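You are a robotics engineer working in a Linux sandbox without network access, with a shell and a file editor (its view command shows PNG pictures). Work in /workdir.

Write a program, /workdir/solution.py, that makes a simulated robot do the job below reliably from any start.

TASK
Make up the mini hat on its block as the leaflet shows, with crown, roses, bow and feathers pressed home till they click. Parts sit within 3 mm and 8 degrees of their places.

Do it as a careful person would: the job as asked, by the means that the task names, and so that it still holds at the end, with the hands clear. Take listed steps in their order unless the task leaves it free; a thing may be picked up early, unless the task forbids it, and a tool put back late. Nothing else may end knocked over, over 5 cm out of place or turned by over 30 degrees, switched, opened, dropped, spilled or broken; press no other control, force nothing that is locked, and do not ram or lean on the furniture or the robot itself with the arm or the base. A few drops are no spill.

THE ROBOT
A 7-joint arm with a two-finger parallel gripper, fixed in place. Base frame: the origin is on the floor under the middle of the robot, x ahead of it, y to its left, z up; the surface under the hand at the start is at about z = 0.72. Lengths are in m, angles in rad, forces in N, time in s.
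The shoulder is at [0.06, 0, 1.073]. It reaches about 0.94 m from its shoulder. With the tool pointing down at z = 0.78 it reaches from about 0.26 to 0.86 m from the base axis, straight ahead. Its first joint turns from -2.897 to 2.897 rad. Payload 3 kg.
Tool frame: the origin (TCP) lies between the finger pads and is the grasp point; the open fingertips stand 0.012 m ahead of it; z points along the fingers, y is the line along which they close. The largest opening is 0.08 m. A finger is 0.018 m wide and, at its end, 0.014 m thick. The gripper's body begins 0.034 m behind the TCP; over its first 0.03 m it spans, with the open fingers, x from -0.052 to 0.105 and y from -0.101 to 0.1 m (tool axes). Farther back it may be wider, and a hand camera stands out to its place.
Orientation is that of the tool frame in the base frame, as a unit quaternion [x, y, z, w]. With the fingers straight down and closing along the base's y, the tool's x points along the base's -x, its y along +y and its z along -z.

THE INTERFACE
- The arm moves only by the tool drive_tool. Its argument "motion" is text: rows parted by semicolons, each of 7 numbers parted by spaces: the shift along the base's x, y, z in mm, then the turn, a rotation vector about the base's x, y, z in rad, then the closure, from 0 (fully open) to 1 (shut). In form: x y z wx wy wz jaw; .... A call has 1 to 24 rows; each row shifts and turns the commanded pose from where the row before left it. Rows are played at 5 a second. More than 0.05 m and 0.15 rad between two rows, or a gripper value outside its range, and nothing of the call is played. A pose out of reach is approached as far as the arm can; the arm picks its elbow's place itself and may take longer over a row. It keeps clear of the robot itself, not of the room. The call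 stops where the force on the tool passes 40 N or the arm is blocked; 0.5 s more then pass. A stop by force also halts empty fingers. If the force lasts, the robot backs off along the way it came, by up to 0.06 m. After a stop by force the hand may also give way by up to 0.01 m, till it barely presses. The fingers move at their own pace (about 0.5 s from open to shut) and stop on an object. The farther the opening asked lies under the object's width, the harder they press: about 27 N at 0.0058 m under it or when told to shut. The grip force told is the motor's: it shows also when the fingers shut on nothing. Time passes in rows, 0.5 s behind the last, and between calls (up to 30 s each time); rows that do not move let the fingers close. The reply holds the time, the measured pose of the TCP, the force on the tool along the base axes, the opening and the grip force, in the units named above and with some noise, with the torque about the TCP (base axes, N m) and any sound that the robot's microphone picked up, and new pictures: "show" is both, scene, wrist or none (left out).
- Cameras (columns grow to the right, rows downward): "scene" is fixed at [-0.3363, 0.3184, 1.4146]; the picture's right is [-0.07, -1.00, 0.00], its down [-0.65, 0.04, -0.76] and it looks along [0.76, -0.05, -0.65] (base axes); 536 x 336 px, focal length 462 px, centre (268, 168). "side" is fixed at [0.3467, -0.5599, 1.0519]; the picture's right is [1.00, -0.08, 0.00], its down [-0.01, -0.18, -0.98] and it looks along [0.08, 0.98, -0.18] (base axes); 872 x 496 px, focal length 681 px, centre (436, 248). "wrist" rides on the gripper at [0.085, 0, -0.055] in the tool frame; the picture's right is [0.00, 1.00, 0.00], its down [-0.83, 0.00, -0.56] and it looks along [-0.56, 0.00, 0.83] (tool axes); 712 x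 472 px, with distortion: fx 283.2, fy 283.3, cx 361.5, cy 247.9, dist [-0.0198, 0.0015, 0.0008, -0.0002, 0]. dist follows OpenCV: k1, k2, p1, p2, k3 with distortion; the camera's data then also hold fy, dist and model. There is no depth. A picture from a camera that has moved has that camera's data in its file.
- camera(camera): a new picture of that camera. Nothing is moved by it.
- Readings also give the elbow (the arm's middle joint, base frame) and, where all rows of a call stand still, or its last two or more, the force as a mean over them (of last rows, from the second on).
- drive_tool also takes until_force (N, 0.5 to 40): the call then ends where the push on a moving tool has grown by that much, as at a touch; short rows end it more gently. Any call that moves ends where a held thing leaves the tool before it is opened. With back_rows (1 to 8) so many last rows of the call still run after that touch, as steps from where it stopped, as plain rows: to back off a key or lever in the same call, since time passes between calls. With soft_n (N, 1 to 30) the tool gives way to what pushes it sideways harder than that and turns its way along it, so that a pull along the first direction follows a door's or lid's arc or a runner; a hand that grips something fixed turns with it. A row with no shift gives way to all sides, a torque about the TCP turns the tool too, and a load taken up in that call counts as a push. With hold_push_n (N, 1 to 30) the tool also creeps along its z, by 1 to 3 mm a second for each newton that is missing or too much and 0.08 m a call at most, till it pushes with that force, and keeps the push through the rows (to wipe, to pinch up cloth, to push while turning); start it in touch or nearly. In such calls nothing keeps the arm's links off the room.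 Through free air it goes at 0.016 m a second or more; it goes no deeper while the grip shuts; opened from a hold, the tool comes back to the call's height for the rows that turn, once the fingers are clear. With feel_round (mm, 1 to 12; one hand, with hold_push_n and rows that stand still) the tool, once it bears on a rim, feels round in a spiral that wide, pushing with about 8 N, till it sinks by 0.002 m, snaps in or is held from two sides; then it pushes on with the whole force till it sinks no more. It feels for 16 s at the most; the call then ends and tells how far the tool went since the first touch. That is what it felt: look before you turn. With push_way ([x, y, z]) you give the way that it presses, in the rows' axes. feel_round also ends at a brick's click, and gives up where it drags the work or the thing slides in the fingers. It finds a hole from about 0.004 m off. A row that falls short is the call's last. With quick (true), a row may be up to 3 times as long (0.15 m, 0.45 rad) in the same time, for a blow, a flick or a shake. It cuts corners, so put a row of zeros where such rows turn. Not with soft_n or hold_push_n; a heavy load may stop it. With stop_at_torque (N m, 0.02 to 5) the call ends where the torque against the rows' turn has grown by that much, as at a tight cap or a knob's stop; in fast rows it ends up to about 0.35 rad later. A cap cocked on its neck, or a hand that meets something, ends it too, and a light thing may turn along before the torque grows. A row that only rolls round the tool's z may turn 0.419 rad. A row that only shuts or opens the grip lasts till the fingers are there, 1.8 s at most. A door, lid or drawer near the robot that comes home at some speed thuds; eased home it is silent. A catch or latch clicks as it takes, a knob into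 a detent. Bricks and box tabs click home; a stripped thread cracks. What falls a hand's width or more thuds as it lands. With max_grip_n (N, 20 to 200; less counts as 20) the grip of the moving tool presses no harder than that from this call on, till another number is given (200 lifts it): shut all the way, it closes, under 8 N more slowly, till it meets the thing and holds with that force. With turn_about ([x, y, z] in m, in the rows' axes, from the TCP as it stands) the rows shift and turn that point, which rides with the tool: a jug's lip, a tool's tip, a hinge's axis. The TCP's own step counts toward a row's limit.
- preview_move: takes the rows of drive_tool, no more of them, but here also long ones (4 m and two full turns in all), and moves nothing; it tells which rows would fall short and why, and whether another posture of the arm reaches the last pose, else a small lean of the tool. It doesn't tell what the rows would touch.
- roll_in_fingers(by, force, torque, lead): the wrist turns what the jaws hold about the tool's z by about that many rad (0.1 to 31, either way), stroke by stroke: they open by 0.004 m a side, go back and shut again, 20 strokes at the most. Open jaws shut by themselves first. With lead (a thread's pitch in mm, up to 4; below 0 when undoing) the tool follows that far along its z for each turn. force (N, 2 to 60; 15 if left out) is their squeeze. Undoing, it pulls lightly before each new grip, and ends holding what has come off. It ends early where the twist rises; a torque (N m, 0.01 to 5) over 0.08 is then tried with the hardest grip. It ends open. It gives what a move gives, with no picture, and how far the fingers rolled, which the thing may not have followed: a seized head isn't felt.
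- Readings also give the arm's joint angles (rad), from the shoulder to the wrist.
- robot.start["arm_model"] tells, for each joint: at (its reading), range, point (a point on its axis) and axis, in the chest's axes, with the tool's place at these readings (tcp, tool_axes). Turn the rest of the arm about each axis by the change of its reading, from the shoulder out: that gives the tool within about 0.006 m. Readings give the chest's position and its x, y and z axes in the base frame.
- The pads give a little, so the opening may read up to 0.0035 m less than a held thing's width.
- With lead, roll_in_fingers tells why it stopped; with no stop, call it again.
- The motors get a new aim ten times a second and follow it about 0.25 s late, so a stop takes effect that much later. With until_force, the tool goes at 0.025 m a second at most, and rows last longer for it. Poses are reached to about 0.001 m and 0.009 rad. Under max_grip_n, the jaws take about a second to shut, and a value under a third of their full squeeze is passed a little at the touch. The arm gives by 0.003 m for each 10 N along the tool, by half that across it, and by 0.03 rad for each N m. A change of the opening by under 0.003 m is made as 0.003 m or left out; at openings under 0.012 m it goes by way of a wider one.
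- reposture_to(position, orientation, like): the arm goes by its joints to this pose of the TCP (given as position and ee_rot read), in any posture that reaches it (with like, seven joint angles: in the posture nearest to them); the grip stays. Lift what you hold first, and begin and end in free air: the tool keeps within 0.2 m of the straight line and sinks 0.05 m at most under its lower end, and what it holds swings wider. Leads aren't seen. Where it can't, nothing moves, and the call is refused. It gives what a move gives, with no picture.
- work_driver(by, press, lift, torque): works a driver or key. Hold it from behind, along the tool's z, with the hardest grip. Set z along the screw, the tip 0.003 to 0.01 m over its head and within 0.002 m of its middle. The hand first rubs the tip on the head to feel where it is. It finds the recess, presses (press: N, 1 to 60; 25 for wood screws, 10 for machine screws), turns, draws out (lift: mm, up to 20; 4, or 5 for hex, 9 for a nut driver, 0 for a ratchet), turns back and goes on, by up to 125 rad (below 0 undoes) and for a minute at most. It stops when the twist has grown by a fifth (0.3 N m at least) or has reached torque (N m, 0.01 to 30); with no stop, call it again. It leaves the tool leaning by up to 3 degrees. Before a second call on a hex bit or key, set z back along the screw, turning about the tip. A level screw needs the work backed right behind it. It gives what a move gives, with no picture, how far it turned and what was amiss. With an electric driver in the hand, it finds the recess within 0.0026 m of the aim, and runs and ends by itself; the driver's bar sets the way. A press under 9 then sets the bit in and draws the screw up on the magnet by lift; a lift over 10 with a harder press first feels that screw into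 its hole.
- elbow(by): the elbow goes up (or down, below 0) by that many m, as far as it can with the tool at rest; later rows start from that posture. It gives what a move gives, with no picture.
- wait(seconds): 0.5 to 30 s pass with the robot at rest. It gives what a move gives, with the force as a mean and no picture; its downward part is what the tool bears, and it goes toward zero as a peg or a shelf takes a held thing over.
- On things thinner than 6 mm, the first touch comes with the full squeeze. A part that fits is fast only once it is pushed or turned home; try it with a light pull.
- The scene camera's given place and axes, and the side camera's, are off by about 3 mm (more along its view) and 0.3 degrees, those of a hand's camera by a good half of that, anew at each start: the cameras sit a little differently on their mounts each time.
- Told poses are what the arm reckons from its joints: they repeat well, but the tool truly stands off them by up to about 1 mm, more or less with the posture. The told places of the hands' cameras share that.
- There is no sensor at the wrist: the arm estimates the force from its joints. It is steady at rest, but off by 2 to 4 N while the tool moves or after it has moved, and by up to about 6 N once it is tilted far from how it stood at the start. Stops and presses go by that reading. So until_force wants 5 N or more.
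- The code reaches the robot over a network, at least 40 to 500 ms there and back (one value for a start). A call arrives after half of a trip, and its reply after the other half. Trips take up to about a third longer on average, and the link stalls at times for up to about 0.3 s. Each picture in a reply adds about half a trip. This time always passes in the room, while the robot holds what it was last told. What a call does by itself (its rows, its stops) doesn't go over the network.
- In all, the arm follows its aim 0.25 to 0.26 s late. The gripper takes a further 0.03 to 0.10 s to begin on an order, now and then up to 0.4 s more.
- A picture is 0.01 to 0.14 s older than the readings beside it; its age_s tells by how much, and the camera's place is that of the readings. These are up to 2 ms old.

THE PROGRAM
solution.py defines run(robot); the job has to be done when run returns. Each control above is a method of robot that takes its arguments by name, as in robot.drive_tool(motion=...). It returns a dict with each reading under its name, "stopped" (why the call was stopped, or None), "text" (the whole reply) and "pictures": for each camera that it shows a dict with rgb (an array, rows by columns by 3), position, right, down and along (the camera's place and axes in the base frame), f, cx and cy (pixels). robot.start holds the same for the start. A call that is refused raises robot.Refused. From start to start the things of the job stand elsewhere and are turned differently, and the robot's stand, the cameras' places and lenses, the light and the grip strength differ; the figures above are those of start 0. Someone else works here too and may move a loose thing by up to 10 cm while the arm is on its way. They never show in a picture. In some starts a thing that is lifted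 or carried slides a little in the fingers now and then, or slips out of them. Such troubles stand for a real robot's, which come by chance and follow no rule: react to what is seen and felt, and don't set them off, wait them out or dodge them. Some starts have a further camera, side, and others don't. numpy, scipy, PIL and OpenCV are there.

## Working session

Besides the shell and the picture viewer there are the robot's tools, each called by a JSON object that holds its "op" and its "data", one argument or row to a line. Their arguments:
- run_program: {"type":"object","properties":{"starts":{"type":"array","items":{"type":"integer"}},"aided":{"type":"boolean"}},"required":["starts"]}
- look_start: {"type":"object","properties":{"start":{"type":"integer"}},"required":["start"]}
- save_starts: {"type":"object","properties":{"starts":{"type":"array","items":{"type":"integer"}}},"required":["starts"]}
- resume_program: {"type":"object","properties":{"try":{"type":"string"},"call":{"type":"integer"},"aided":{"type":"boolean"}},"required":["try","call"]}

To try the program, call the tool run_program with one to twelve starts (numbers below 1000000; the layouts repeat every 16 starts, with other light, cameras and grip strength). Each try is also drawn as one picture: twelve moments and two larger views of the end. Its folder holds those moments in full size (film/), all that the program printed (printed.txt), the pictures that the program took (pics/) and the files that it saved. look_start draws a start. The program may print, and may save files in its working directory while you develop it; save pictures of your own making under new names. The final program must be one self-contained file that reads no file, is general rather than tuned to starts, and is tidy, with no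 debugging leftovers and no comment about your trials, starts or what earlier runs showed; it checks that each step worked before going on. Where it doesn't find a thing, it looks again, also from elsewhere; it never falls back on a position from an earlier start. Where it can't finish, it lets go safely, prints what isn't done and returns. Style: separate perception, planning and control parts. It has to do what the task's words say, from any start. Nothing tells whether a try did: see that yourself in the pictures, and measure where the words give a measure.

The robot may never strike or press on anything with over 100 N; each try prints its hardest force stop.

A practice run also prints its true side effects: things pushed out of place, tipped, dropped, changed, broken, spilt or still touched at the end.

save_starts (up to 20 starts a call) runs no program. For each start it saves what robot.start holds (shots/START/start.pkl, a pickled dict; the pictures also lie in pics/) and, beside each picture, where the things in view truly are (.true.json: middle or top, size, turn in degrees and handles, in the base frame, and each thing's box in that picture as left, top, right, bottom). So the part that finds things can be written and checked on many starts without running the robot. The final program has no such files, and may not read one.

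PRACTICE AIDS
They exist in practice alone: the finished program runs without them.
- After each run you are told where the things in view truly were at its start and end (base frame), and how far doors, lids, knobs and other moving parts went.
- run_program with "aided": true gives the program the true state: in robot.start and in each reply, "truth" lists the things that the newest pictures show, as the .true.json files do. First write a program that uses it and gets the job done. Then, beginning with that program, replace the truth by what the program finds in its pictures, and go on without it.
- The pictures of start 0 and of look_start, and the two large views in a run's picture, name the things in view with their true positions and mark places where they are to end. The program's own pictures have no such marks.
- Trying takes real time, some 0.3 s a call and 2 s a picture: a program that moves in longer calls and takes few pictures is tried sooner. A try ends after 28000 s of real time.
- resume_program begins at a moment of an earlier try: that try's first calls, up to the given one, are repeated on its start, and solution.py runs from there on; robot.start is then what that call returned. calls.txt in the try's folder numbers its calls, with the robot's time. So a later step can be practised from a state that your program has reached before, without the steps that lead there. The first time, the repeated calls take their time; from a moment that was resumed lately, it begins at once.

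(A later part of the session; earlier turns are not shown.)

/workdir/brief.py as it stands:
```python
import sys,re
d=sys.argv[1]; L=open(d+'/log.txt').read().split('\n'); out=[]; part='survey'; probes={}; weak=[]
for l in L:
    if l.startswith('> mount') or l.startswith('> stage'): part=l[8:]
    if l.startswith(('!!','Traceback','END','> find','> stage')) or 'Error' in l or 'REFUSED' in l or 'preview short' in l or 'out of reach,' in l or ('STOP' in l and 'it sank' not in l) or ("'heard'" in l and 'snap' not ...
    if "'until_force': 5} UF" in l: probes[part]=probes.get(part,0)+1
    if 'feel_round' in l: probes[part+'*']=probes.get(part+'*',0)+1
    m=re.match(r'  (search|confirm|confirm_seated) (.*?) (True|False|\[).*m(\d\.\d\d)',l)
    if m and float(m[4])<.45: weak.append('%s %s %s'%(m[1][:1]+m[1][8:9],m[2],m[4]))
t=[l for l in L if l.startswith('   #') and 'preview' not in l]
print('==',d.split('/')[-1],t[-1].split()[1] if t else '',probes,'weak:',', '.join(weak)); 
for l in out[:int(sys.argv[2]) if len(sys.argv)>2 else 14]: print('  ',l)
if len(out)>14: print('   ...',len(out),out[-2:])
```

View /workdir/tmp/a.png

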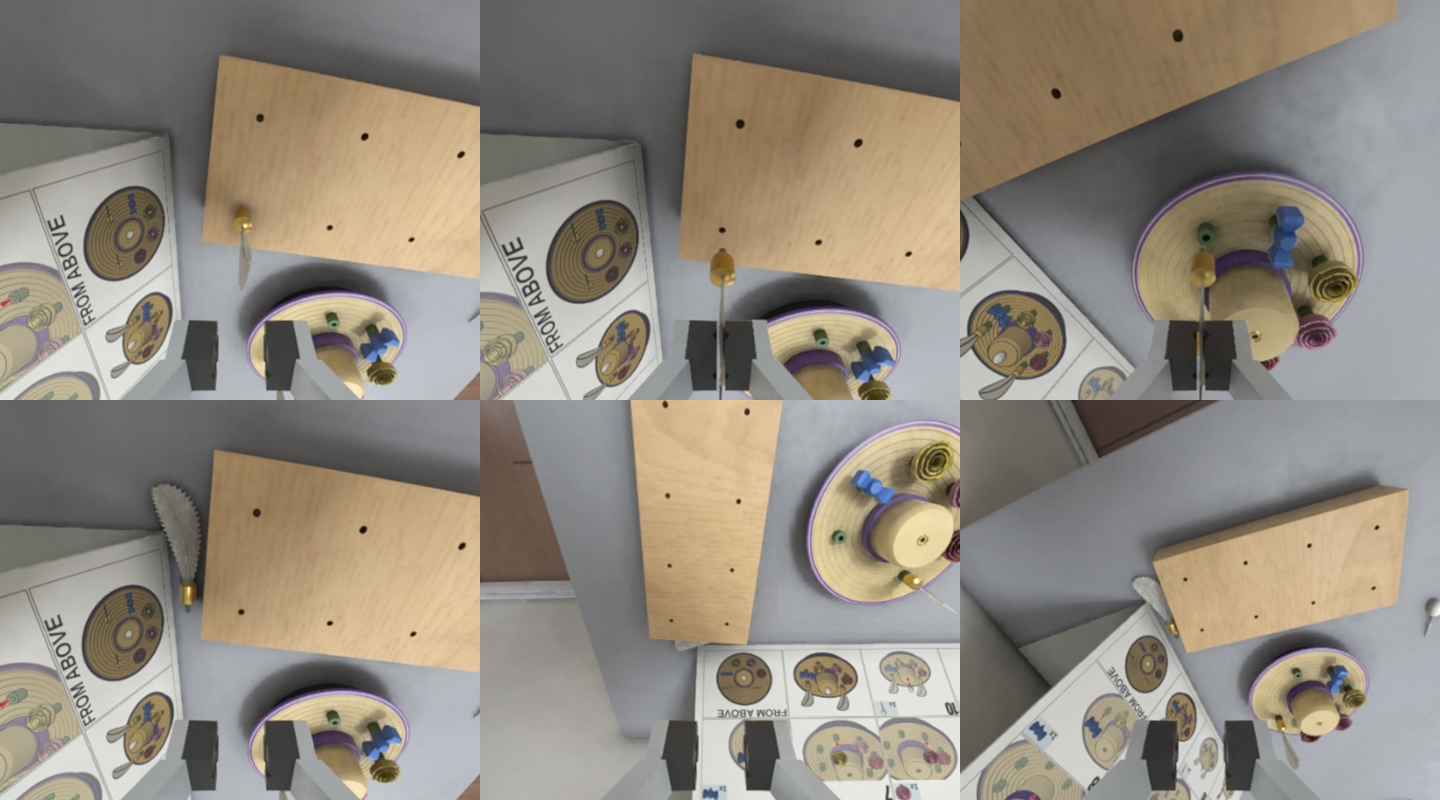

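```bash
cd /workdir && ls && wc -l src/* && cat mk.sh lg.sh ed.py && cat src/00_head.py src/10_models.py
```

```text
__pycache__
base.py
brief.py
dev.py
dump.py
ed.py
geo.py
lg.sh
mk.sh
mont.py
par.sh
pics
runs
shots
solution.py
src
start0
tmp
  124 src/00_head.py
  159 src/10_models.py
  173 src/20_views.py
  118 src/30_fit.py
  249 src/40_search.py
  280 src/50_plan.py
   83 src/60_control.py
  256 src/70_job.py
   20 src/t_body.py
   34 src/t_dev.py
    9 src/t_hand.py
   18 src/t_phys1.py
   22 src/t_phys2.py
   18 src/t_phys3.py
   13 src/t_phys4.py
   22 src/t_pin5.py
   14 src/t_post.py
   21 src/t_reach.py
   23 src/t_reach2.py
   21 src/t_survey.py
   79 src/z_trace.py
 1756 total
#!/bin/bash
cd /workdir; cat src/[0-9]*.py > solution.py; [ "$1" = clean ] || cat src/z_trace.py >> solution.py; python -m py_compile solution.py
#!/bin/bash
for d in $(ls -dtr /workdir/runs/$1*); do python /workdir/brief.py $d $2; done
def sub(name,*pairs):
    import glob
    p=glob.glob(f'/workdir/src/{name}*.py')[0]; s=open(p).read()
    for a,b in zip(pairs[::2],pairs[1::2]):
        assert s.count(a)==1,(s.count(a),a); s=s.replace(a,b)
    open(p,'w').write(s)
def between(name,a,b,new):
    import glob
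    p=glob.glob(f'/workdir/src/{name}*.py')[0]; s=open(p).read()
    i=s.index(a); j=s.index(b,i) if b else len(s); open(p,'w').write(s[:i]+new+s[j:])
"""Makes up the mini hat on its block, in the order of the leaflet.

Sections: poses and part models, perception, planning, control, the job.
Lengths are in m, angles in rad, poses are 4x4 matrices in the base frame.
"""
import copy
from dataclasses import dataclass, field

import cv2
import numpy as np
from scipy.ndimage import gaussian_filter1d, minimum_filter1d
from scipy.spatial import ConvexHull, cKDTree
from scipy.spatial.transform import Rotation

MM = 0.001
DEG = np.pi / 180
TABLE_Z = 0.72
UP = np.array([0.0, 0.0, 1.0])
SHOULDER = np.array([0.06, 0.0, 1.073])
FINGERS_DOWN = np.diag([-1.0, 1.0, -1.0])


class Trouble(Exception):
    """A step did not work out."""


class Dropped(Trouble):
    """The held part has left the fingers."""


# ======================================================================================
# Poses
# ======================================================================================

def turn(vector):
    return Rotation.from_rotvec(vector).as_matrix()


def rotvec(matrix):
    return Rotation.from_matrix(matrix).as_rotvec()


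def pose(position=(0, 0, 0), axes=None):
    result = np.eye(4)
    result[:3, 3] = position
    if axes is not None:
        result[:3, :3] = axes
    return result


def upright(position, yaw=0.0):
    return pose(position, turn(UP * yaw))


def inverse(frame):
    return pose(-frame[:3, 3] @ frame[:3, :3], frame[:3, :3].T)


def apply(frame, points):
    return np.asarray(points) @ frame[:3, :3].T + frame[:3, 3]


def shifted(frame, shift):
    return pose(frame[:3, 3] + shift, frame[:3, :3])


def unit(vector):
    return vector / np.maximum(np.linalg.norm(vector, axis=-1, keepdims=True), 1e-12)


def heading(angle):
    return np.array([np.cos(angle), np.sin(angle), 0.0])


def wrap(angle, low=-np.pi):
    return (angle - low) % (2 * np.pi) + low


def swing(start, end):
    """Rotation vector of the shortest turn from one direction to another."""
    normal = np.cross(start, end)
    return unit(normal) * np.arctan2(np.linalg.norm(normal), start @ end)


def near(frame, other, distance, angle):
    return (np.linalg.norm((frame - other)[:3, 3]) < distance
            and np.linalg.norm(rotvec(frame[:3, :3] @ other[:3, :3].T)) < angle)


def yaw_of(frame):
    axes = turn(swing(frame[:3, 2], UP)) @ frame[:3, :3]
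    return np.arctan2(axes[1, 0], axes[0, 0])


def tilt_of(frame):
    return np.arccos(np.clip(frame[2, 2], -1, 1))


def bearing(point):
    """Direction from the shoulder to a point, seen from above."""
    return np.arctan2(point[1] - SHOULDER[1], point[0] - SHOULDER[0])


def tool_axes(yaw, lean=(0, 0, 0)):
    """Fingers down, turned by yaw about the vertical, then leaned by a rotation vector."""
    return turn(lean) @ turn(UP * yaw) @ FINGERS_DOWN


def tool_angles(tool):
    """Inverse of tool_axes; the yaw is unwrapped to the range that the last joint covers."""
    lean = swing(-UP, tool[:3, 2])
    axes = turn(-lean) @ tool[:3, :3] @ FINGERS_DOWN
    outward = bearing(tool[:3, 3])
    return outward + wrap(np.arctan2(axes[1, 0], axes[0, 0]) - outward, -2.355), lean


def glide(start, end, step, turn_step=0.135):
    """Tool poses after start up to end: a straight line that turns the way the wrist can."""
    (yaw0, lean0), (yaw1, lean1) = tool_angles(start), tool_angles(end)
    shift = end[:3, 3] - start[:3, 3]
    angle = np.hypot(yaw1 - yaw0, np.linalg.norm(lean1 - lean0))
    count = int(max(1, np.ceil(np.linalg.norm(shift) / step), np.ceil(angle / turn_step)))
    return [pose(start[:3, 3] + shift * s, tool_axes(yaw0 + (yaw1 - yaw0) * s, lean0 + (lean1 - lean0) * s))
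            for s in np.arange(1, count + 1) / count]


# ======================================================================================
# Shapes of the parts and of the hand (given in mm, kept in m)
# ======================================================================================

class Piece:
    """A convex solid of one colour."""

    def __init__(self, colour, corners):
        self.colour = colour
        self.corners = np.array(corners, float) * MM
        self.hull = ConvexHull(self.corners)
        self.planes = np.unique(self.hull.equations.round(6), axis=0)
        self.middle = self.corners.mean(0)
        self.radius = np.linalg.norm(self.corners - self.middle, axis=1).max()

    def entry(self, eye, ends, grow=0.0):
        """Share of the way from eye to each end at which the ray enters; inf where it misses."""
        result = np.full(len(ends), np.inf)
        near = np.linalg.norm(np.cross(unit(ends - eye), self.middle - eye), axis=1) < self.radius + 2 * grow
        height = self.planes[:, :3] @ eye + self.planes[:, 3] - grow
        rate = (ends[near] - eye) @ self.planes[:, :3].T + 1e-15
        crossing = -height / rate
        enter = np.where(rate < 0, crossing, 0).max(1)
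        result[near] = np.where(enter < np.where(rate > 0, crossing, np.inf).min(1), enter, np.inf)
        return result

    def skin(self, spacing):
        """Points spread over the surface."""
        faces = self.corners[self.hull.simplices]
        areas = np.linalg.norm(np.cross(faces[:, 1] - faces[:, 0], faces[:, 2] - faces[:, 0]), axis=1) / 2
        faces = np.repeat(faces, np.ceil(5 * areas / spacing ** 2).astype(int), axis=0)
        weights = np.random.default_rng(0).dirichlet((1, 1, 1), len(faces))
        return np.vstack([self.corners, np.einsum('ij,ijk->ik', weights, faces)])


@dataclass
class Handle:
    """A place where the fingers can close on a part."""
    middle: tuple
    width: float
    step: int = 15      # degrees between the closing lines that it offers; 180 on flat faces
    skew: int = 0       # for a part that lies on its side: degrees by which the closing line is off square to it
    cost: float = 0.0

    def __post_init__(self):
        self.middle, self.width = np.array(self.middle) * MM, self.width * MM


@dataclass(eq=False)
class Part:
    name: str
    pieces: list
    rings: list = field(default_factory=list)   # circles on top faces: x, y, z, radius
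    handles: list = field(default_factory=list)
    rests: tuple = (0,)                         # ways of lying on the table: lean of z in degrees
    rest_axis: tuple = (0, 1, 0)                # the axis that it leans about
    period: float = 0.0                         # turn about z that leaves it unchanged; 0 if round
    lead: float = 0.0                           # how far it travels into or onto its seat
    drop: float = 0.0                           # how much of that it slides by its own weight
    clicks: bool = False

    def __post_init__(self):
        self.corners = np.vstack([piece.corners for piece in self.pieces])
        self.middle = (self.corners.min(0) + self.corners.max(0)) / 2
        self.radius = np.linalg.norm(self.corners - self.middle, axis=1).max()
        spacing = 2.5 * MM if self.radius < 0.06 else 4 * MM
        self.skin = thinned(np.vstack([piece.skin(spacing) for piece in self.pieces]), spacing)


def thinned(points, spacing):
    """The first point of each cell of a grid."""
    return points[np.unique(np.floor(points / spacing), axis=0, return_index=True)[1]]


def circle(x, y, z, radius, count):
    angles = np.arange(count) * 2 * np.pi / count
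    return np.c_[x + radius * np.cos(angles), y + radius * np.sin(angles), np.full(count, z)]


def lathe(colour, profile, x=0.0, y=0.0):
    sides = int(np.clip(8 * np.sqrt(max(radius for radius, _ in profile)), 12, 72))
    return Piece(colour, np.vstack([circle(x, y, z, radius, sides) for radius, z in profile]))


def box(colour, xs, ys, zs):
    return Piece(colour, [(x, y, z) for x in xs for y in ys for z in zs])


def tube(colour, inner, outer, height, count=24):
    angles = np.arange(count + 1) * 2 * np.pi / count
    return [Piece(colour, [heading(a) * r + UP * z for a in ends for r in (inner, outer) for z in (0, height)])
            for ends in zip(angles, angles[1:])]


def stem():
    return lathe('green', [(1.2, -9), (1.8, -8), (1.8, 0)])


def make_rose(colour):
    bloom = lathe(colour, [(8.5, 3.5), (12.6, 7), (13.7, 14), (11.3, 16.8), (4.5, 19)])
    return Part(colour + ' rose', [bloom, lathe('green', [(4.5, 0), (5, 3.5)]), stem()],
                handles=[Handle((0, 0, 11), 27)], rests=(), lead=9 * MM, clicks=True)


def make_bow():
    sections = [(4, 2.9, 4.8, 12.4), (14, 5.5, 2.5, 16.6), (16.4, 4, 4.5, 15.5)]
    wings = [Piece('blue', [(side * x, y, z) for x, half, *zs in sections for y in (-half, half) for z in zs])
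             for side in (-1, 1)]
    knot = lathe('blue', [(4, 0), (5.6, 3), (5.6, 13), (4, 16.3)])
    return Part('bow', [knot, *wings, stem()], handles=[Handle((0, 0, 9), 12, 180)], rests=(), period=np.pi, lead=9 * MM, clicks=True)


def make_feather(name):
    blades = [[(-2.5, 16), (2.2, 16), (-6.5, 30), (6.5, 30), (-8.2, 48), (13.6, 48)],
              [(-8.2, 48), (13.6, 48), (-6.3, 64), (20, 64), (0.7, 73), (22.8, 73), (8.7, 78), (21, 78), (16.5, 79.3)]]
    vane = [Piece('vane', [(x, y, z) for x, z in blade for y in (-0.2, 0.2)]) for blade in blades]
    ferrule = lathe('brass', [(5.5, 0), (5.5, 11.5), (5.2, 14.3), (3, 16.2)])
    return Part(name, [ferrule, *vane, stem()], handles=[Handle((3, 0, 52), 3, 180), Handle((5, 0, 62), 3, 180, cost=0.4)],
                rests=(), period=2 * np.pi, lead=9 * MM, clicks=True)


SOCKETS = {name: heading(angle * DEG)[:2] * 52 for name, angle in (
    ('red rose', 195), ('pink rose', 245), ('yellow rose', 295), ('bow', 345),
    ('left feather', 145), ('right feather', 35))}
RACK_HOLES = [(x, y, 44) for x in (-30, 30) for y in (-90, -30, 30, 90)]

BLOCK = Part('block', [lathe('brown', [(62, 20.7), (62, 28)]), lathe('black', [(61.5, 0), (61.5, 8.4)]),
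                       lathe('brown', [(17.5, 28), (17.5, 49), (12.5, 58)])], rings=[(0, 0, 58.1, 3.28)])
RACK = Part('rack', [box('wood', (-55, 55), (-115, 115), (0, 44))], period=np.pi)
BRIM = Part('brim', [lathe('straw', [(75.3, 3.4), (75.3, 3.6)]), lathe('any', [(80, 0), (80, 3.4)]),
                     lathe('straw', [(22, 3.5), (22, 15), (20.5, 18.4)]),
                     *[lathe('green', [(5.45, 3.5), (5.45, 14.3)], *at) for at in SOCKETS.values()]],
            rings=[(0, 0, 18.4, 18.1), *[(*at, 14.3, 2.37) for at in SOCKETS.values()]],
            handles=[Handle((0, 0, 11), 44), *[Handle((*at, 11.5), 11, cost=1.5) for at in SOCKETS.values()]], period=2 * np.pi, lead=30 * MM)
CROWN = Part('crown', [lathe('straw', [(25.5, 0), (25.5, 42.2), (22.2, 46)])],
             rings=[(0, 0, 46.1, 4.5), (0, 0, 46.1, 2.0)], handles=[Handle((0, 0, 30), 51)], lead=26.5 * MM, clicks=True)
BAND = Part('band', tube('purple', 26.65, 29.3, 13.3), handles=[Handle((0, 0, 7), 58.5)], lead=45 * MM)
PIN = Part('pin', [lathe('pearl', [(4, -10), (6.3, -6), (7.5, -1), (7.3, 2.5), (5.8, 6.5), (3.5, 9), (1, 10)]),
                   lathe('steel', [(0.6, -45), (1.25, -44), (1.25, -10)])],
           handles=[Handle((0, 0, 0), 15 + abs(skew) / 15, 6, skew=skew, cost=abs(skew) / 30) for skew in (0, 20, -20, 40, -40, 60, -60)], rests=(81.5,), lead=35 * MM, drop=5 * MM)
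ROSES = [make_rose(colour) for colour in ('red', 'pink', 'yellow')]
BOW = make_bow()
FEATHERS = [make_feather(name) for name in ('left feather', 'right feather')]
TRIMMINGS = [*ROSES, BOW, *FEATHERS]


def finger_boxes(gap):
    """Lowest and highest corners of the boxes round both fingers, in tool axes."""
    inner = gap / 2 / MM
    right = [((-9.5, inner, -8), (9.5, inner + 15.5, 12.5)), ((-11, inner + 1, -34), (11, inner + 27, -8))]
    left = [((low[0], -high[1], low[2]), (high[0], -low[1], high[2])) for low, high in right]
    return np.array(right + left) * MM


BODY_BOXES = np.array([((-22, -102, -60), (22, 102, -34)), ((-29, -104, -130), (29, 104, -60)),
                       ((-52, -22, -100), (-22, 22, -47)), ((22, -17, -110), (108, 17, -48)),
                       ((-60, -60, -290), (60, 60, -110))]) * MM
```

```bash
cd /workdir && cat src/20_views.py src/30_fit.py
```

```text
# ======================================================================================
# Perception: pictures of the hand camera
# ======================================================================================

CAMERA_PITCH = np.arctan2(85, 125)
CAMERA_MOUNT = pose((0.085, 0, -0.055), turn((0, -CAMERA_PITCH, 0)) @ turn(UP * np.pi / 2))

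# Hue in the plane of log(R/G) and log(B/G) with its tolerance, least and greatest saturation.
COLOURS = {
    'brown': (-42, 10, 0.25, 0.75), 'straw': (-71, 8, 0.25, 0.8), 'wood': (-61, 6, 0.3, 1.1),
    'purple': (68, 16, 0.25, 1.3), 'blue': (128, 14, 0.3, 1.8), 'green': (-125, 20, 0.25, 1.3),
    'red': (0, 12, 0.55, 1.8), 'pink': (17, 16, 0.25, 0.62), 'yellow': (-80, 8, 0.55, 1.8),
    'brass': (-67, 7, 0.75, 2.2)}


@dataclass
class Lens:
    """What is peculiar to the hand camera: where it truly sits, and its colour cast."""
    mount: np.ndarray
    white: np.ndarray


class View:
    def __init__(self, picture, gap, lens):
        self.rgb, self.gap, self.lens = picture['rgb'], gap, lens
        axes = Rotation.from_matrix(np.array([picture[k] for k in ('right', 'down', 'along')]).T).as_matrix()
        self.tool = pose(picture['position'], axes) @ inverse(CAMERA_MOUNT)
        self.focal = np.array([picture['f'], picture.get('fy', picture['f'])])
        self.centre = np.array([picture['cx'], picture['cy']]) - 0.5
        self.distortion = picture.get('dist', np.zeros(5))
        self.image = self.rgb.astype(np.float32)
        self.maps = {}

    @property
    def camera(self):
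        return self.tool @ self.lens.mount

    def project(self, points):
        """Pixels of points; those behind the camera or far out of its field go off the picture."""
        local = apply(inverse(self.camera), points)
        depth = np.maximum(local[..., 2], 1e-4)
        x, y = np.clip(local[..., 0] / depth, -2, 2), np.clip(local[..., 1] / depth, -2, 2)
        k1, k2, p1, p2, k3 = self.distortion
        r = x * x + y * y
        gain = 1 + r * (k1 + r * (k2 + r * k3))
        bent = [x * gain + 2 * p1 * x * y + p2 * (r + 2 * x * x), y * gain + p1 * (r + 2 * y * y) + 2 * p2 * x * y]
        return np.stack(bent, -1) * self.focal + self.centre

    def pixel_rates(self, points, directions):
        """Pixels that each point moves along a direction of the picture, per m along the base axes."""
        camera = self.camera
        local = apply(inverse(camera), points)
        slope = np.sum(directions * local[:, :2], 1) / local[:, 2]
        return np.c_[directions, -slope] @ camera[:3, :3].T * (self.focal[0] / local[:, 2:])

    def free(self):
        """1 where the picture shows something else than the fingers."""
        if 'free' not in self.maps:
            mask = np.ones(self.rgb.shape[:2], np.uint8)
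            for low, high in finger_boxes(self.gap):
                corners = np.array(np.meshgrid(*zip(low - MM * np.array([1, 0, 0]), high))).reshape(3, -1).T
                pixels = cv2.convexHull(self.project(apply(self.tool, corners)).astype(np.float32))
                cv2.fillConvexPoly(mask, pixels.round().astype(np.int32), 0)
            mask[int(self.project(apply(self.tool, (0.032, 0, -0.034)))[1]):] = 0
            mask[:2] = mask[-2:] = mask[:, :2] = mask[:, -2:] = 0
            self.maps['free'] = cv2.erode(mask, np.ones((3, 3))).astype(np.float32)
        return self.maps['free']

    def likeness(self, colour):
        """How well each pixel has that colour, from 0 to 1."""
        if colour not in self.maps:
            light = np.log(cv2.GaussianBlur(self.image, (0, 0), 0.9) + 4)
            tint = light[..., ::2] - light[..., 1:2] - self.lens.white.astype(np.float32)
            saturation = np.hypot(tint[..., 0], tint[..., 1])
            if colour in COLOURS:
                hue, tolerance, least, most = COLOURS[colour]
                off = wrap(np.arctan2(tint[..., 1], tint[..., 0]) - hue * DEG) / (tolerance * DEG)
                excess = np.log((saturation + 1e-6) / np.clip(saturation, least, most)) / 0.2
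                result = np.exp(-0.5 * (off ** 4 / 2 + excess ** 2))
            else:
                result = np.exp(-0.5 * (saturation / 0.2) ** 4)
            if colour == 'pearl':
                # On the grey table it stands out by being lighter; elsewhere by having no colour.
                grey, weight = (cv2.blur(layer, (45, 45)) for layer in (light[..., 1] * result, result))
                lighter = np.maximum(light[..., 1] - grey / (weight + 1e-6), 0)
                result *= np.minimum((lighter + np.maximum(0.4 - cv2.blur(result, (91, 91)), 0)) / 0.2, 1)
            self.maps[colour] = result.astype(np.float32)
        return self.maps[colour]


def sample(image, pixels):
    """Values of a picture at a table of pixels; 0 outside of it."""
    return cv2.remap(image, pixels.astype(np.float32), None, cv2.INTER_LINEAR)


def edge_profiles(view, pixels, normals, reach):
    """Steps along the normals through the pixels, and the change of colour per pixel at each step."""
    steps = np.arange(-reach - 2, reach + 2.01, 0.5)
    line = pixels[:, None] + normals[:, None] * steps[:, None]
    along = normals[:, None, ::-1] * (1, -1)
    colours = sum(sample(view.image, line + along * k) for k in (-1, 0, 1)) / 3
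    change = 2 * gaussian_filter1d(colours, 1.3, axis=1, order=1)
    change /= colours.mean((1, 2), keepdims=True) + 15
    clear = minimum_filter1d(sample(view.free(), line), 5, axis=1)
    return steps[4:-4], change[:, 4:-4], clear[:, 4:-4]


def nearest_edges(steps, strength, reach):
    """Place and strength of the most likely edge of each profile."""
    inner = strength[:, 1:-1]
    peaks = inner * (inner >= strength[:, :-2]) * (inner > strength[:, 2:])
    best = np.argmax(np.sqrt(peaks) * np.exp(-0.5 * (steps[1:-1] / (0.7 * reach)) ** 2), axis=1)
    rows = np.arange(len(best))
    before, peak, after = (strength[rows, best + k] for k in range(3))
    fraction = np.clip(0.5 * (before - after) / np.minimum(before - 2 * peak + after, -1e-9), -1, 1)
    return steps[best + 1] + 0.5 * fraction, peaks[rows, best]


def calibrate(picture, gap):
    """The camera's colour cast from the light fingers, and its true place from the dark pads' edges."""
    lens = Lens(CAMERA_MOUNT.copy(), np.zeros(2))
    view = View(picture, gap, lens)
    shanks = np.array([[(11, side * (gap / 2 / MM + 16 + k), -20 - k) for k in range(-4, 5)] for side in (-1, 1)])
    light = np.log(sample(cv2.blur(view.image, (5, 5)), view.project(apply(view.tool, shanks * MM))) + 4)
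    lens.white = np.median(light[..., ::2] - light[..., 1:2], axis=(0, 1)) + (0.02, 0.03)

    corners = np.array([(7.83, 3.85, 10.29), (7.83, 9.85, 10.29), (10.22, 8.74, -4.98),
                        (-6.8, 7.52, -6.65), (-6.8, 2.52, -6.65)]) * MM + (0, gap / 2, 0)
    points, outward = [], []
    for side in (-1, 1):
        chain = apply(view.tool, corners * (1, side, 1))
        for start, end in zip(chain, chain[1:]):
            points.append(start + (end - start) * np.linspace(0.2, 0.8, 10)[:, None])
            across = unit(np.diff(view.project([start, end]), axis=0))[:, ::-1] * (side, -side)
            outward.append(np.repeat(across, 10, axis=0))
    points, outward = np.vstack(points), np.vstack(outward)
    view.maps['free'] = np.ones(view.rgb.shape[:2], np.float32)
    for reach in (20, 8, 3, 2):
        steps, change, _ = edge_profiles(view, view.project(points), outward, reach)
        strength = np.maximum(change.sum(2), 0)
        rates = -view.pixel_rates(points, outward) @ view.tool[:3, :3]
        if reach > 3:
            shift = best_guess(steps, np.sqrt(strength), rates, np.full(3, reach * 0.13 * MM))
        else:
            shift = robust_step(rates, *nearest_edges(steps, strength, reach), np.full(3, 5 * MM), np.zeros(3))
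        lens.mount[:3, 3] += shift
    return lens


def best_guess(steps, evidence, rates, spread):
    """Of many random small moves, the one that brings the most outline points onto edges."""
    evidence = gaussian_filter1d(evidence, max(1.5, len(steps) / 30), axis=1)
    evidence[:, [0, -1]] = evidence.mean() / 2
    generator, best = np.random.default_rng(0), np.zeros(len(spread))
    for scale in (1, 0.4, 0.15):
        moves = np.vstack([best, best + generator.normal(size=(400, len(spread))) * spread * scale])
        index = np.clip((moves @ rates.T - steps[0]) * 2 + 0.5, 0, len(steps) - 1).astype(int)
        merit = evidence[np.arange(len(rates)), index].mean(1)
        best = moves[np.argmax(merit * (1 - 0.015 * np.sum((moves / (spread + 1e-12)) ** 2, axis=1)))]
    return best


def robust_step(rates, offsets, strength, spread, gone):
    """Least-squares move onto the edges found, held back by what is known of the pose."""
    trust = strength / (strength + 0.04) * min(1, 60 / len(rates))
    scaled, move = rates * spread, np.zeros(len(spread))
    for width in (2, 1, 0.6, 0.6):
        weights = trust / (1 + ((scaled @ move - offsets) / width) ** 2) ** 2
        normal = (scaled.T * weights) @ scaled + np.eye(len(spread))
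        move = np.linalg.solve(normal, scaled.T @ (weights * offsets) - gone / (spread + 1e-12))
    return move * spread


# ======================================================================================
# Perception: fitting a part's outline to pictures
# ======================================================================================

@dataclass
class Fit:
    pose: np.ndarray
    support: float = 0.0    # share of the outline that lies on edges
    colour: float = 0.0     # how well the colours within the outline agree
    seen: int = 0           # outline points in sight

    def merit(self):
        return self.support * np.sqrt(self.colour) * min(1, self.seen / 25)


def spread(x=0.0, y=0.0, z=0.0, about_x=0.0, about_y=0.0, about_z=0.0):
    """How far a pose may be off, from mm and degrees."""
    return np.array([x * MM, y * MM, z * MM, about_x * DEG, about_y * DEG, about_z * DEG])


def trace(points, pixels):
    """Evenly spaced points of a closed line, and its outward normals in the picture."""
    sides = np.roll(pixels, -1, axis=0) - pixels
    ends = np.cumsum(np.linalg.norm(sides, axis=1))
    count = int(np.clip(ends[-1] / 3, 8, 90))
    at = (np.arange(count) + 0.5) * ends[-1] / count
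    index = np.minimum(np.searchsorted(ends, at), len(ends) - 1)
    back = ((ends[index] - at) / np.maximum(np.linalg.norm(sides[index], axis=1), 1e-9))[:, None]
    clockwise = np.sign(np.sum(pixels[:, 0] * sides[:, 1] - pixels[:, 1] * sides[:, 0]))
    return (points[index] * back + points[(index + 1) % len(points)] * (1 - back),
            unit(sides[index, ::-1] * (1, -1)) * clockwise)


def outline(part, frame, view, others=()):
    """Visible outline of a part: points in the base frame, normals and colours ('' for rings)."""
    eye = apply(inverse(frame), view.camera[:3, 3])
    lines = []
    for piece in part.pieces:
        pixels = view.project(apply(frame, piece.corners))
        rim = cv2.convexHull(pixels.astype(np.float32), returnPoints=False)[:, 0]
        lines.append((*trace(piece.corners[rim], pixels[rim]), piece.colour))
    for ring in part.rings:
        points = circle(*ring, 96) * MM
        if eye[2] > points[0, 2]:
            lines.append((*trace(points, view.project(apply(frame, points))), ''))
    points = apply(frame, np.vstack([line[0] for line in lines]))
    normals = np.vstack([line[1] for line in lines])
    colours = np.concatenate([[line[2]] * len(line[0]) for line in lines])

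    rates = view.pixel_rates(points, normals)
    beside = points + (colours != '')[:, None] * rates / np.maximum(np.sum(rates ** 2, 1, keepdims=True), 1)
    beside = apply(inverse(frame), beside)
    front = 1 - 0.7 * MM / np.linalg.norm(beside - eye, axis=1)
    shown = sample(view.free(), view.project(points)[None])[0] > 0.99
    for piece in part.pieces:
        entry = piece.entry(eye, beside)
        shown &= (entry > front) & (np.isinf(entry) | (colours != piece.colour))
    for other, other_frame in others:
        eye, ends = apply(inverse(other_frame), view.camera[:3, 3]), apply(inverse(other_frame), points)
        if np.linalg.norm(np.cross(unit(ends - eye), other.middle - eye), axis=1).min() < other.radius + MM:
            for piece in other.pieces:
                shown &= piece.entry(eye, ends, 0.5 * MM) > front - 0.005
    return points[shown], normals[shown], colours[shown]


def colour_profiles(view, pixels, normals, colours, steps):
    """Likeness to the outline's colour just inside and just outside of each step."""
    inside, outside = np.ones((2, len(pixels), len(steps)))
    for colour in set(colours) - {'', 'any'}:
        rows = colours == colour
        for result, offset in ((inside, -1.5), (outside, 2.5)):
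            line = pixels[rows, None] + normals[rows, None] * (steps + offset)[:, None]
            result[rows] = sample(view.likeness(colour), line)
    return inside, outside


def fit(part, start, views, doubt, others=(), axes=np.eye(3), pivot=None):
    """The pose near start at which the part's outline best matches the views.

    doubt is the spread of the shifts along and the turns about the given axes through the pivot.
    """
    pivot = part.middle if pivot is None else pivot
    frame, gone, result = start, np.zeros(6), Fit(start)
    for reach in (None, 3, 2, 1.5):
        centre = apply(frame, pivot)
        lines = [(view, *outline(part, frame, view, others)) for view in views]
        lines = [line for line in lines if len(line[1]) > 2]
        if not lines:
            return Fit(start)
        rates = []
        for view, points, normals, _ in lines:
            shifts = view.pixel_rates(points, normals)
            rates.append(np.c_[shifts @ axes, np.cross(points - centre, shifts) @ axes])
        rates = np.vstack(rates)
        wide = reach or int(np.clip(2.5 * np.linalg.norm(rates * doubt, axis=1).mean() + 3, 4, 45))
        profiles = []
        for view, points, normals, colours in lines:
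            pixels = view.project(points)
            steps, change, clear = edge_profiles(view, pixels, normals, wide)
            profiles.append([np.linalg.norm(change, axis=2) * (clear > 0.5),
                             *colour_profiles(view, pixels, normals, colours, steps)])
        strength, inside, outside = np.concatenate(profiles, axis=1)
        if reach is None:
            evidence = strength / (strength + 0.08) * (0.25 + inside * (1 - 0.6 * outside))
            move = best_guess(steps, evidence, rates, doubt)
        else:
            offsets, peaks = nearest_edges(steps, strength * (0.5 + 0.5 * inside), reach)
            move = robust_step(rates, offsets, peaks, doubt, gone)
            on_edge = np.exp(-0.5 * ((rates @ move - offsets) / 0.8) ** 2) * peaks ** 2 / (peaks ** 2 + 0.025 ** 2)
            coloured = ~np.isin(np.concatenate([line[3] for line in lines]), ('', 'any'))
            result = Fit(start, on_edge.mean(), np.sum(inside[coloured, len(steps) // 2 - 1]) / max(coloured.sum(), 1),
                         len(rates))
        gone = gone + move
        frame = pose(centre + axes @ move[:3], turn(axes @ move[3:])) @ pose(-centre) @ frame
    result.pose = frame
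    return result
```

```bash
cd /workdir && cat src/40_search.py
```

```text
# ======================================================================================
# Perception: finding the parts, and whatever else stands about
# ======================================================================================

CELL = 3 * MM
FAIR, SURE = 0.36, 0.52     # merits of a fit that pass where a part is expected, and anywhere


def resting(part, lean, yaw, place, floor=TABLE_Z):
    """Pose of a part that lies on a level floor, with its first piece over the place."""
    axes = turn(UP * yaw) @ turn(np.array(part.rest_axis) * lean * DEG)
    position = np.array([*place[:2], 0]) - axes @ part.pieces[0].middle
    position[2] = floor - (part.corners @ axes[2]).min()
    return pose(position, axes)


def likeness_at(views, colour, points):
    """Likeness of a table of points to a colour; nearer views count more."""
    total, weight = 0.0, 1e-6
    for view in views:
        pixels = view.project(points)
        share = sample(view.free(), pixels) / np.linalg.norm(points - view.camera[:3, 3], axis=-1) ** 4
        total, weight = total + share * sample(view.likeness(colour), pixels), weight + share
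    return (total / weight).astype(np.float32)


def template(part, frame):
    """Weights that reward the part's colour within its plan and punish it round about."""
    half = int(part.radius / CELL) + 18
    plan = np.zeros((2 * half + 1,) * 2, np.uint8)
    for piece in part.pieces:
        if piece.colour == part.pieces[0].colour:
            cells = (apply(frame, piece.corners)[:, :2] / CELL + half).round().astype(np.int32)
            cv2.fillConvexPoly(plan, cv2.convexHull(cells), 1)
    border = cv2.dilate(plan, cv2.getStructuringElement(cv2.MORPH_ELLIPSE, (11, 11))) - cv2.dilate(plan, np.ones((3, 3)))
    smear = max(np.ptp(apply(frame, part.pieces[0].corners)[:, 2]) - 0.018, MM) / 2.5
    return cv2.GaussianBlur((plan / plan.sum() - 0.8 * border / border.sum()).astype(np.float32), (0, 0), smear / CELL)


def yaws_of(part, lean, step=15 * DEG):
    """The turns about the vertical that tell apart the poses of a part with that lean."""
    period = part.period if lean % 180 == 0 else 2 * np.pi
    return np.arange(0, max(period - 1e-6, 1e-6), step)


def likely_poses(part, lean, views, centre, radius, floor, vacant):
    """The poses at which the views show most of the part's colour in the part's shape."""
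    frames = [resting(part, lean, yaw, (0, 0), floor) for yaw in yaws_of(part, lean, (6 if part is RACK else 45) * DEG)]
    ticks = np.arange(-radius - part.radius, radius + part.radius, CELL)
    height = apply(frames[0], part.pieces[0].middle)[2]
    points = np.stack(np.meshgrid(centre[0] + ticks, centre[1] + ticks, height), -1)[:, :, 0]
    likeness = likeness_at(views, part.pieces[0].colour, points)
    responses = np.array([cv2.filter2D(likeness, -1, template(part, frame), borderType=cv2.BORDER_CONSTANT)
                          for frame in frames])
    best = responses.max(0)
    peaks = np.argwhere((best == cv2.dilate(best, np.ones((11, 11)))) & (best > 0.1))
    peaks = sorted((at for at in map(tuple, peaks) if vacant(points[at])), key=lambda at: -best[at])
    return [shifted(frames[responses[:, at[0], at[1]].argmax()], points[at] * (1, 1, 0))
            for at in peaks[:5] if best[at] > 0.5 * best[peaks[0]]]


def best_views(part, frame, views, others, count=3):
    """The views that show most of the part's outline."""
    def worth(view):
        return len(outline(part, frame, view, others)[0]) / np.linalg.norm(view.camera[:3, 3] - frame[:3, 3])
    return sorted(views, key=worth, reverse=True)[:count]


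def best_of(part, starts, views, others, shift):
    """The best fit from rough poses that may be off by shift mm, at any turn about the vertical."""
    def level_fit(start, seen_in, shift, about):
        about *= len(yaws_of(part, round(tilt_of(start) / DEG))) > 1
        return fit(part, start, seen_in, spread(shift, shift, about_z=about), others, pivot=pivot)

    pivot, rough, results = part.pieces[0].middle, [], [Fit(np.eye(4))]
    for start in starts:
        seen_in = best_views(part, start, views, others)
        rough.append((level_fit(start, seen_in, shift, 4), seen_in))
    for found, seen_in in rough:
        if found.merit() > 0.6 * max(other.merit() for other, _ in rough):
            centre, close = apply(found.pose, pivot), min(shift, 1.5)
            turned = [level_fit(upright(centre, yaw) @ pose(-centre) @ found.pose, seen_in, close, 7)
                      for yaw in yaws_of(part, round(tilt_of(found.pose) / DEG))]
            results.append(level_fit(max(turned, key=Fit.merit).pose, seen_in, close, 3))
    return max(results, key=Fit.merit)


def matched_points(left, right):
    """Points in space that two views from side by side agree on."""
    base = right.camera[:3, 3] - left.camera[:3, 3]
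    down = unit(np.cross(left.camera[:3, 2] + right.camera[:3, 2], base))
    focal, (columns, rows) = left.focal[0], np.meshgrid(np.arange(-430, 430), np.arange(-240, 240))
    rays = np.dstack([columns / focal, rows / focal, np.ones(rows.shape)]) @ [unit(base), down, np.cross(unit(base), down)]
    images, free = [], []
    for view in (left, right):
        pixels = view.project(view.camera[:3, 3] + rays).astype(np.float32)
        images.append(cv2.remap(cv2.GaussianBlur(view.rgb, (0, 0), 0.8), pixels, None, cv2.INTER_LINEAR,
                                borderMode=cv2.BORDER_REPLICATE))
        free.append(cv2.erode(sample(view.free(), pixels), np.ones((11, 11))) > 0.5)
    matcher = cv2.StereoSGBM_create(0, 160, 5, P1=600, P2=2400, disp12MaxDiff=1, uniquenessRatio=15,
                                    speckleWindowSize=60, speckleRange=1)
    disparity = matcher.compute(*images) / 16
    texture = cv2.blur(np.abs(cv2.Sobel(images[0].mean(2), -1, 1, 0)) / 8, (3, 3))
    row, column = np.nonzero((disparity > 10) & free[0] & (texture > 2))
    disparity = disparity[row, column]
    points = left.camera[:3, 3] + rays[row, column] * (focal * np.linalg.norm(base) / disparity)[:, None]
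    return points[free[1][row, np.maximum(column - disparity.round().astype(int), 0)]]


def raised_points(views):
    """Points over the table on which at least two pairs of neighbouring views agree."""
    clouds = []
    for left, right in zip(views, views[1:]):
        if left.camera[:3, 2] @ right.camera[:3, 2] > np.cos(20 * DEG):
            points = matched_points(left, right)
            clouds.append(thinned(points[abs(points[:, 2] - TABLE_Z - 0.17) < 0.158], 3 * MM))
    points = np.vstack([np.zeros((0, 3)), *clouds])
    votes = sum(cKDTree(cloud).query(points, distance_upper_bound=8 * MM)[0] < 1 for cloud in clouds)
    return points[votes >= 2]


def clutter_of(points, known):
    """The points that belong to no known thing, smoothed, with the gaps in their surface closed."""
    points = points[cKDTree(known).query(points, distance_upper_bound=0.02)[0] > 1]
    points = points[cKDTree(points[points[:, 2] > TABLE_Z + 0.028]).query(points)[0] < 0.02]
    groups = cKDTree(points).query_ball_point(thinned(points, 5 * MM), 0.012)
    points = thinned(np.array([points[group].mean(0) for group in groups if len(group) >= 8]).reshape(-1, 3), 5 * MM)
    cell, half = 8 * MM, 160
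    heights = np.zeros((2 * half + 1,) * 2, np.float32)
    np.maximum.at(heights, tuple((points[:, :2] / cell).round().astype(int).clip(-half, half).T + half), points[:, 2])
    closed = cv2.morphologyEx(heights, cv2.MORPH_CLOSE, np.ones((5, 5)))
    gaps = (closed > 0) & (heights == 0)
    return np.vstack([points, np.c_[(np.argwhere(gaps) - half) * cell, closed[gaps] - cell]])


def held_pose(part, in_hand, handle, view):
    """Pose of a held part in the tool frame; it counts as having slid only if that fits clearly better."""
    still, slid = (fit(part, view.tool @ in_hand, [view], doubt, (), view.tool[:3, :3], handle.middle)
                   for doubt in (spread(0.8, 0.4, 0.4, 0.5, 3 if part is PIN else 0.7, 3 if part is PIN else 1),
                                 spread(3, 0.4, 3, 2, 8, 3)))
    return inverse(view.tool) @ (slid if slid.merit() > still.merit() + 0.08 else still).pose


class World:
    """Where the things are, as far as the pictures have told."""

    def __init__(self):
        self.poses = {}
        self.seated = []                    # the parts that are on the hat
        self.raised = np.zeros((0, 3))      # points over the table, of known things and others
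        self.clutter = np.zeros((0, 3))
        self.on_table = []                  # points known to lie on the table

    def others(self, part):
        return [(other, frame) for other, frame in self.poses.items() if other is not part]

    def skins(self, without=None):
        return np.vstack([np.zeros((1, 3))] + [apply(frame, part.skin) for part, frame in self.others(without)])

    def note(self, part, frame):
        """Takes a new pose over; the hat moves as a whole, and the rack with what stands in it."""
        if part in self.poses and (part in (BLOCK, RACK) or part in self.seated):
            change = frame @ inverse(self.poses[part])
            for other in [p for p in TRIMMINGS if self.in_rack(p)] if part is RACK else [BLOCK, *self.seated]:
                self.poses[other] = change @ self.poses[other]
        self.poses[part] = frame

    def holes(self):
        return apply(self.poses[RACK], np.array(RACK_HOLES) * MM) if RACK in self.poses else np.zeros((0, 3))

    def in_rack(self, part):
        return part in self.poses and np.any(np.linalg.norm(self.holes() - self.poses[part][:3, 3], axis=1) < 0.01)

    def map_table(self, views, centre):
        """Starts afresh with the large things that lie on the table, and with whatever else stands there."""
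        self.poses = {part: self.poses[part] for part in [BLOCK, *self.seated] if self.seated}
        self.clutter = np.zeros((0, 3))
        self.add((RACK, BLOCK, BRIM, CROWN, BAND), views, centre, 0.55)
        self.on_table += [point for part, frame in self.poses.items() for point in apply(frame, part.corners)]
        self.raised = raised_points(views)
        self.clutter = clutter_of(self.raised, self.skins())

    def add_small_parts(self, views, centre):
        self.add(FEATHERS, views, centre, 0.55)
        for feather in filter(self.in_rack, FEATHERS):
            # Only the feathers show which way round the rack stands.
            if self.poses[feather][:3, 0] @ self.poses[RACK][:3, 0] < 0:
                self.poses[RACK] = self.poses[RACK] @ upright((0, 0, 0), np.pi)
        self.add(TRIMMINGS, views, centre, 0.55)
        self.clutter = clutter_of(self.raised, self.skins())
        self.add([PIN], views, centre, 0.55)

    def add(self, parts, views, centre, radius):
        for part in parts:
            if part not in self.poses:
                found = self.search(part, views, centre, radius)
                if found.merit() > FAIR:
                    self.poses[part] = found.pose

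    def find_again(self, part, views, centre):
        found = self.search(part, views, centre, 0.2)
        if found.merit() > SURE:
            self.note(part, found.pose)
        return found.merit() > SURE

    def search(self, part, views, centre, radius):
        """Looks for a loose part in the holes of the rack and on the table round centre."""
        others = self.others(part)
        taken = cKDTree(np.vstack([self.skins(part), self.clutter])[:, :2])

        def vacant(point):
            return taken.query(point[:2])[0] > 5 * MM and np.linalg.norm((point - SHOULDER)[:2]) < 0.95

        found = self.search_rack(part, views) if part in TRIMMINGS else Fit(np.eye(4))
        for lean in part.rests:
            if found.merit() < SURE:
                starts = likely_poses(part, lean, views, centre, radius, TABLE_Z, vacant)
                found = max(found, best_of(part, starts, views, others, max(6, 160 * part.radius)), key=Fit.merit)
        return found

    def search_rack(self, part, views):
        piece, others = part.pieces[0], self.others(part)
        starts = [upright(hole, yaw_of(self.poses[RACK])) for hole in self.holes()
                  if all(np.linalg.norm(hole - frame[:3, 3]) > 0.01 for _, frame in others)]
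        core = 0.6 * piece.corners + 0.4 * piece.middle
        starts.sort(key=lambda start: -likeness_at(views, piece.colour, apply(start, core)[None]).mean())
        return best_of(part, starts[:2], views, others, 1.5)

    def confirm(self, part, view):
        """Brings a pose up to date from a close view; False if the part isn't about there."""
        frame = self.poses[part]
        about = 3 * (len(yaws_of(part, round(tilt_of(frame) / DEG))) > 1)
        found = fit(part, frame, [view], spread(2, 2, 0.4, about_z=about), self.others(part), pivot=part.pieces[0].middle)
        if found.merit() > FAIR:
            self.note(part, found.pose)
        return found.merit() > FAIR

    def confirm_seated(self, part, goal, view):
        """Whether a part that was let go at goal now sits at its seat."""
        seat = shifted(goal, -UP * part.drop)
        found = fit(part, seat, [view], spread(0.7, 0.7, 3, about_z=3 * bool(part.period)), self.others(part))
        if found.merit() > FAIR:
            self.poses[part] = found.pose
            if near(found.pose, seat, 3 * MM, np.inf):
                self.poses[part] = shifted(found.pose, UP * (seat - found.pose)[2, 3])
                self.seated.append(part)
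        return part in self.seated
```

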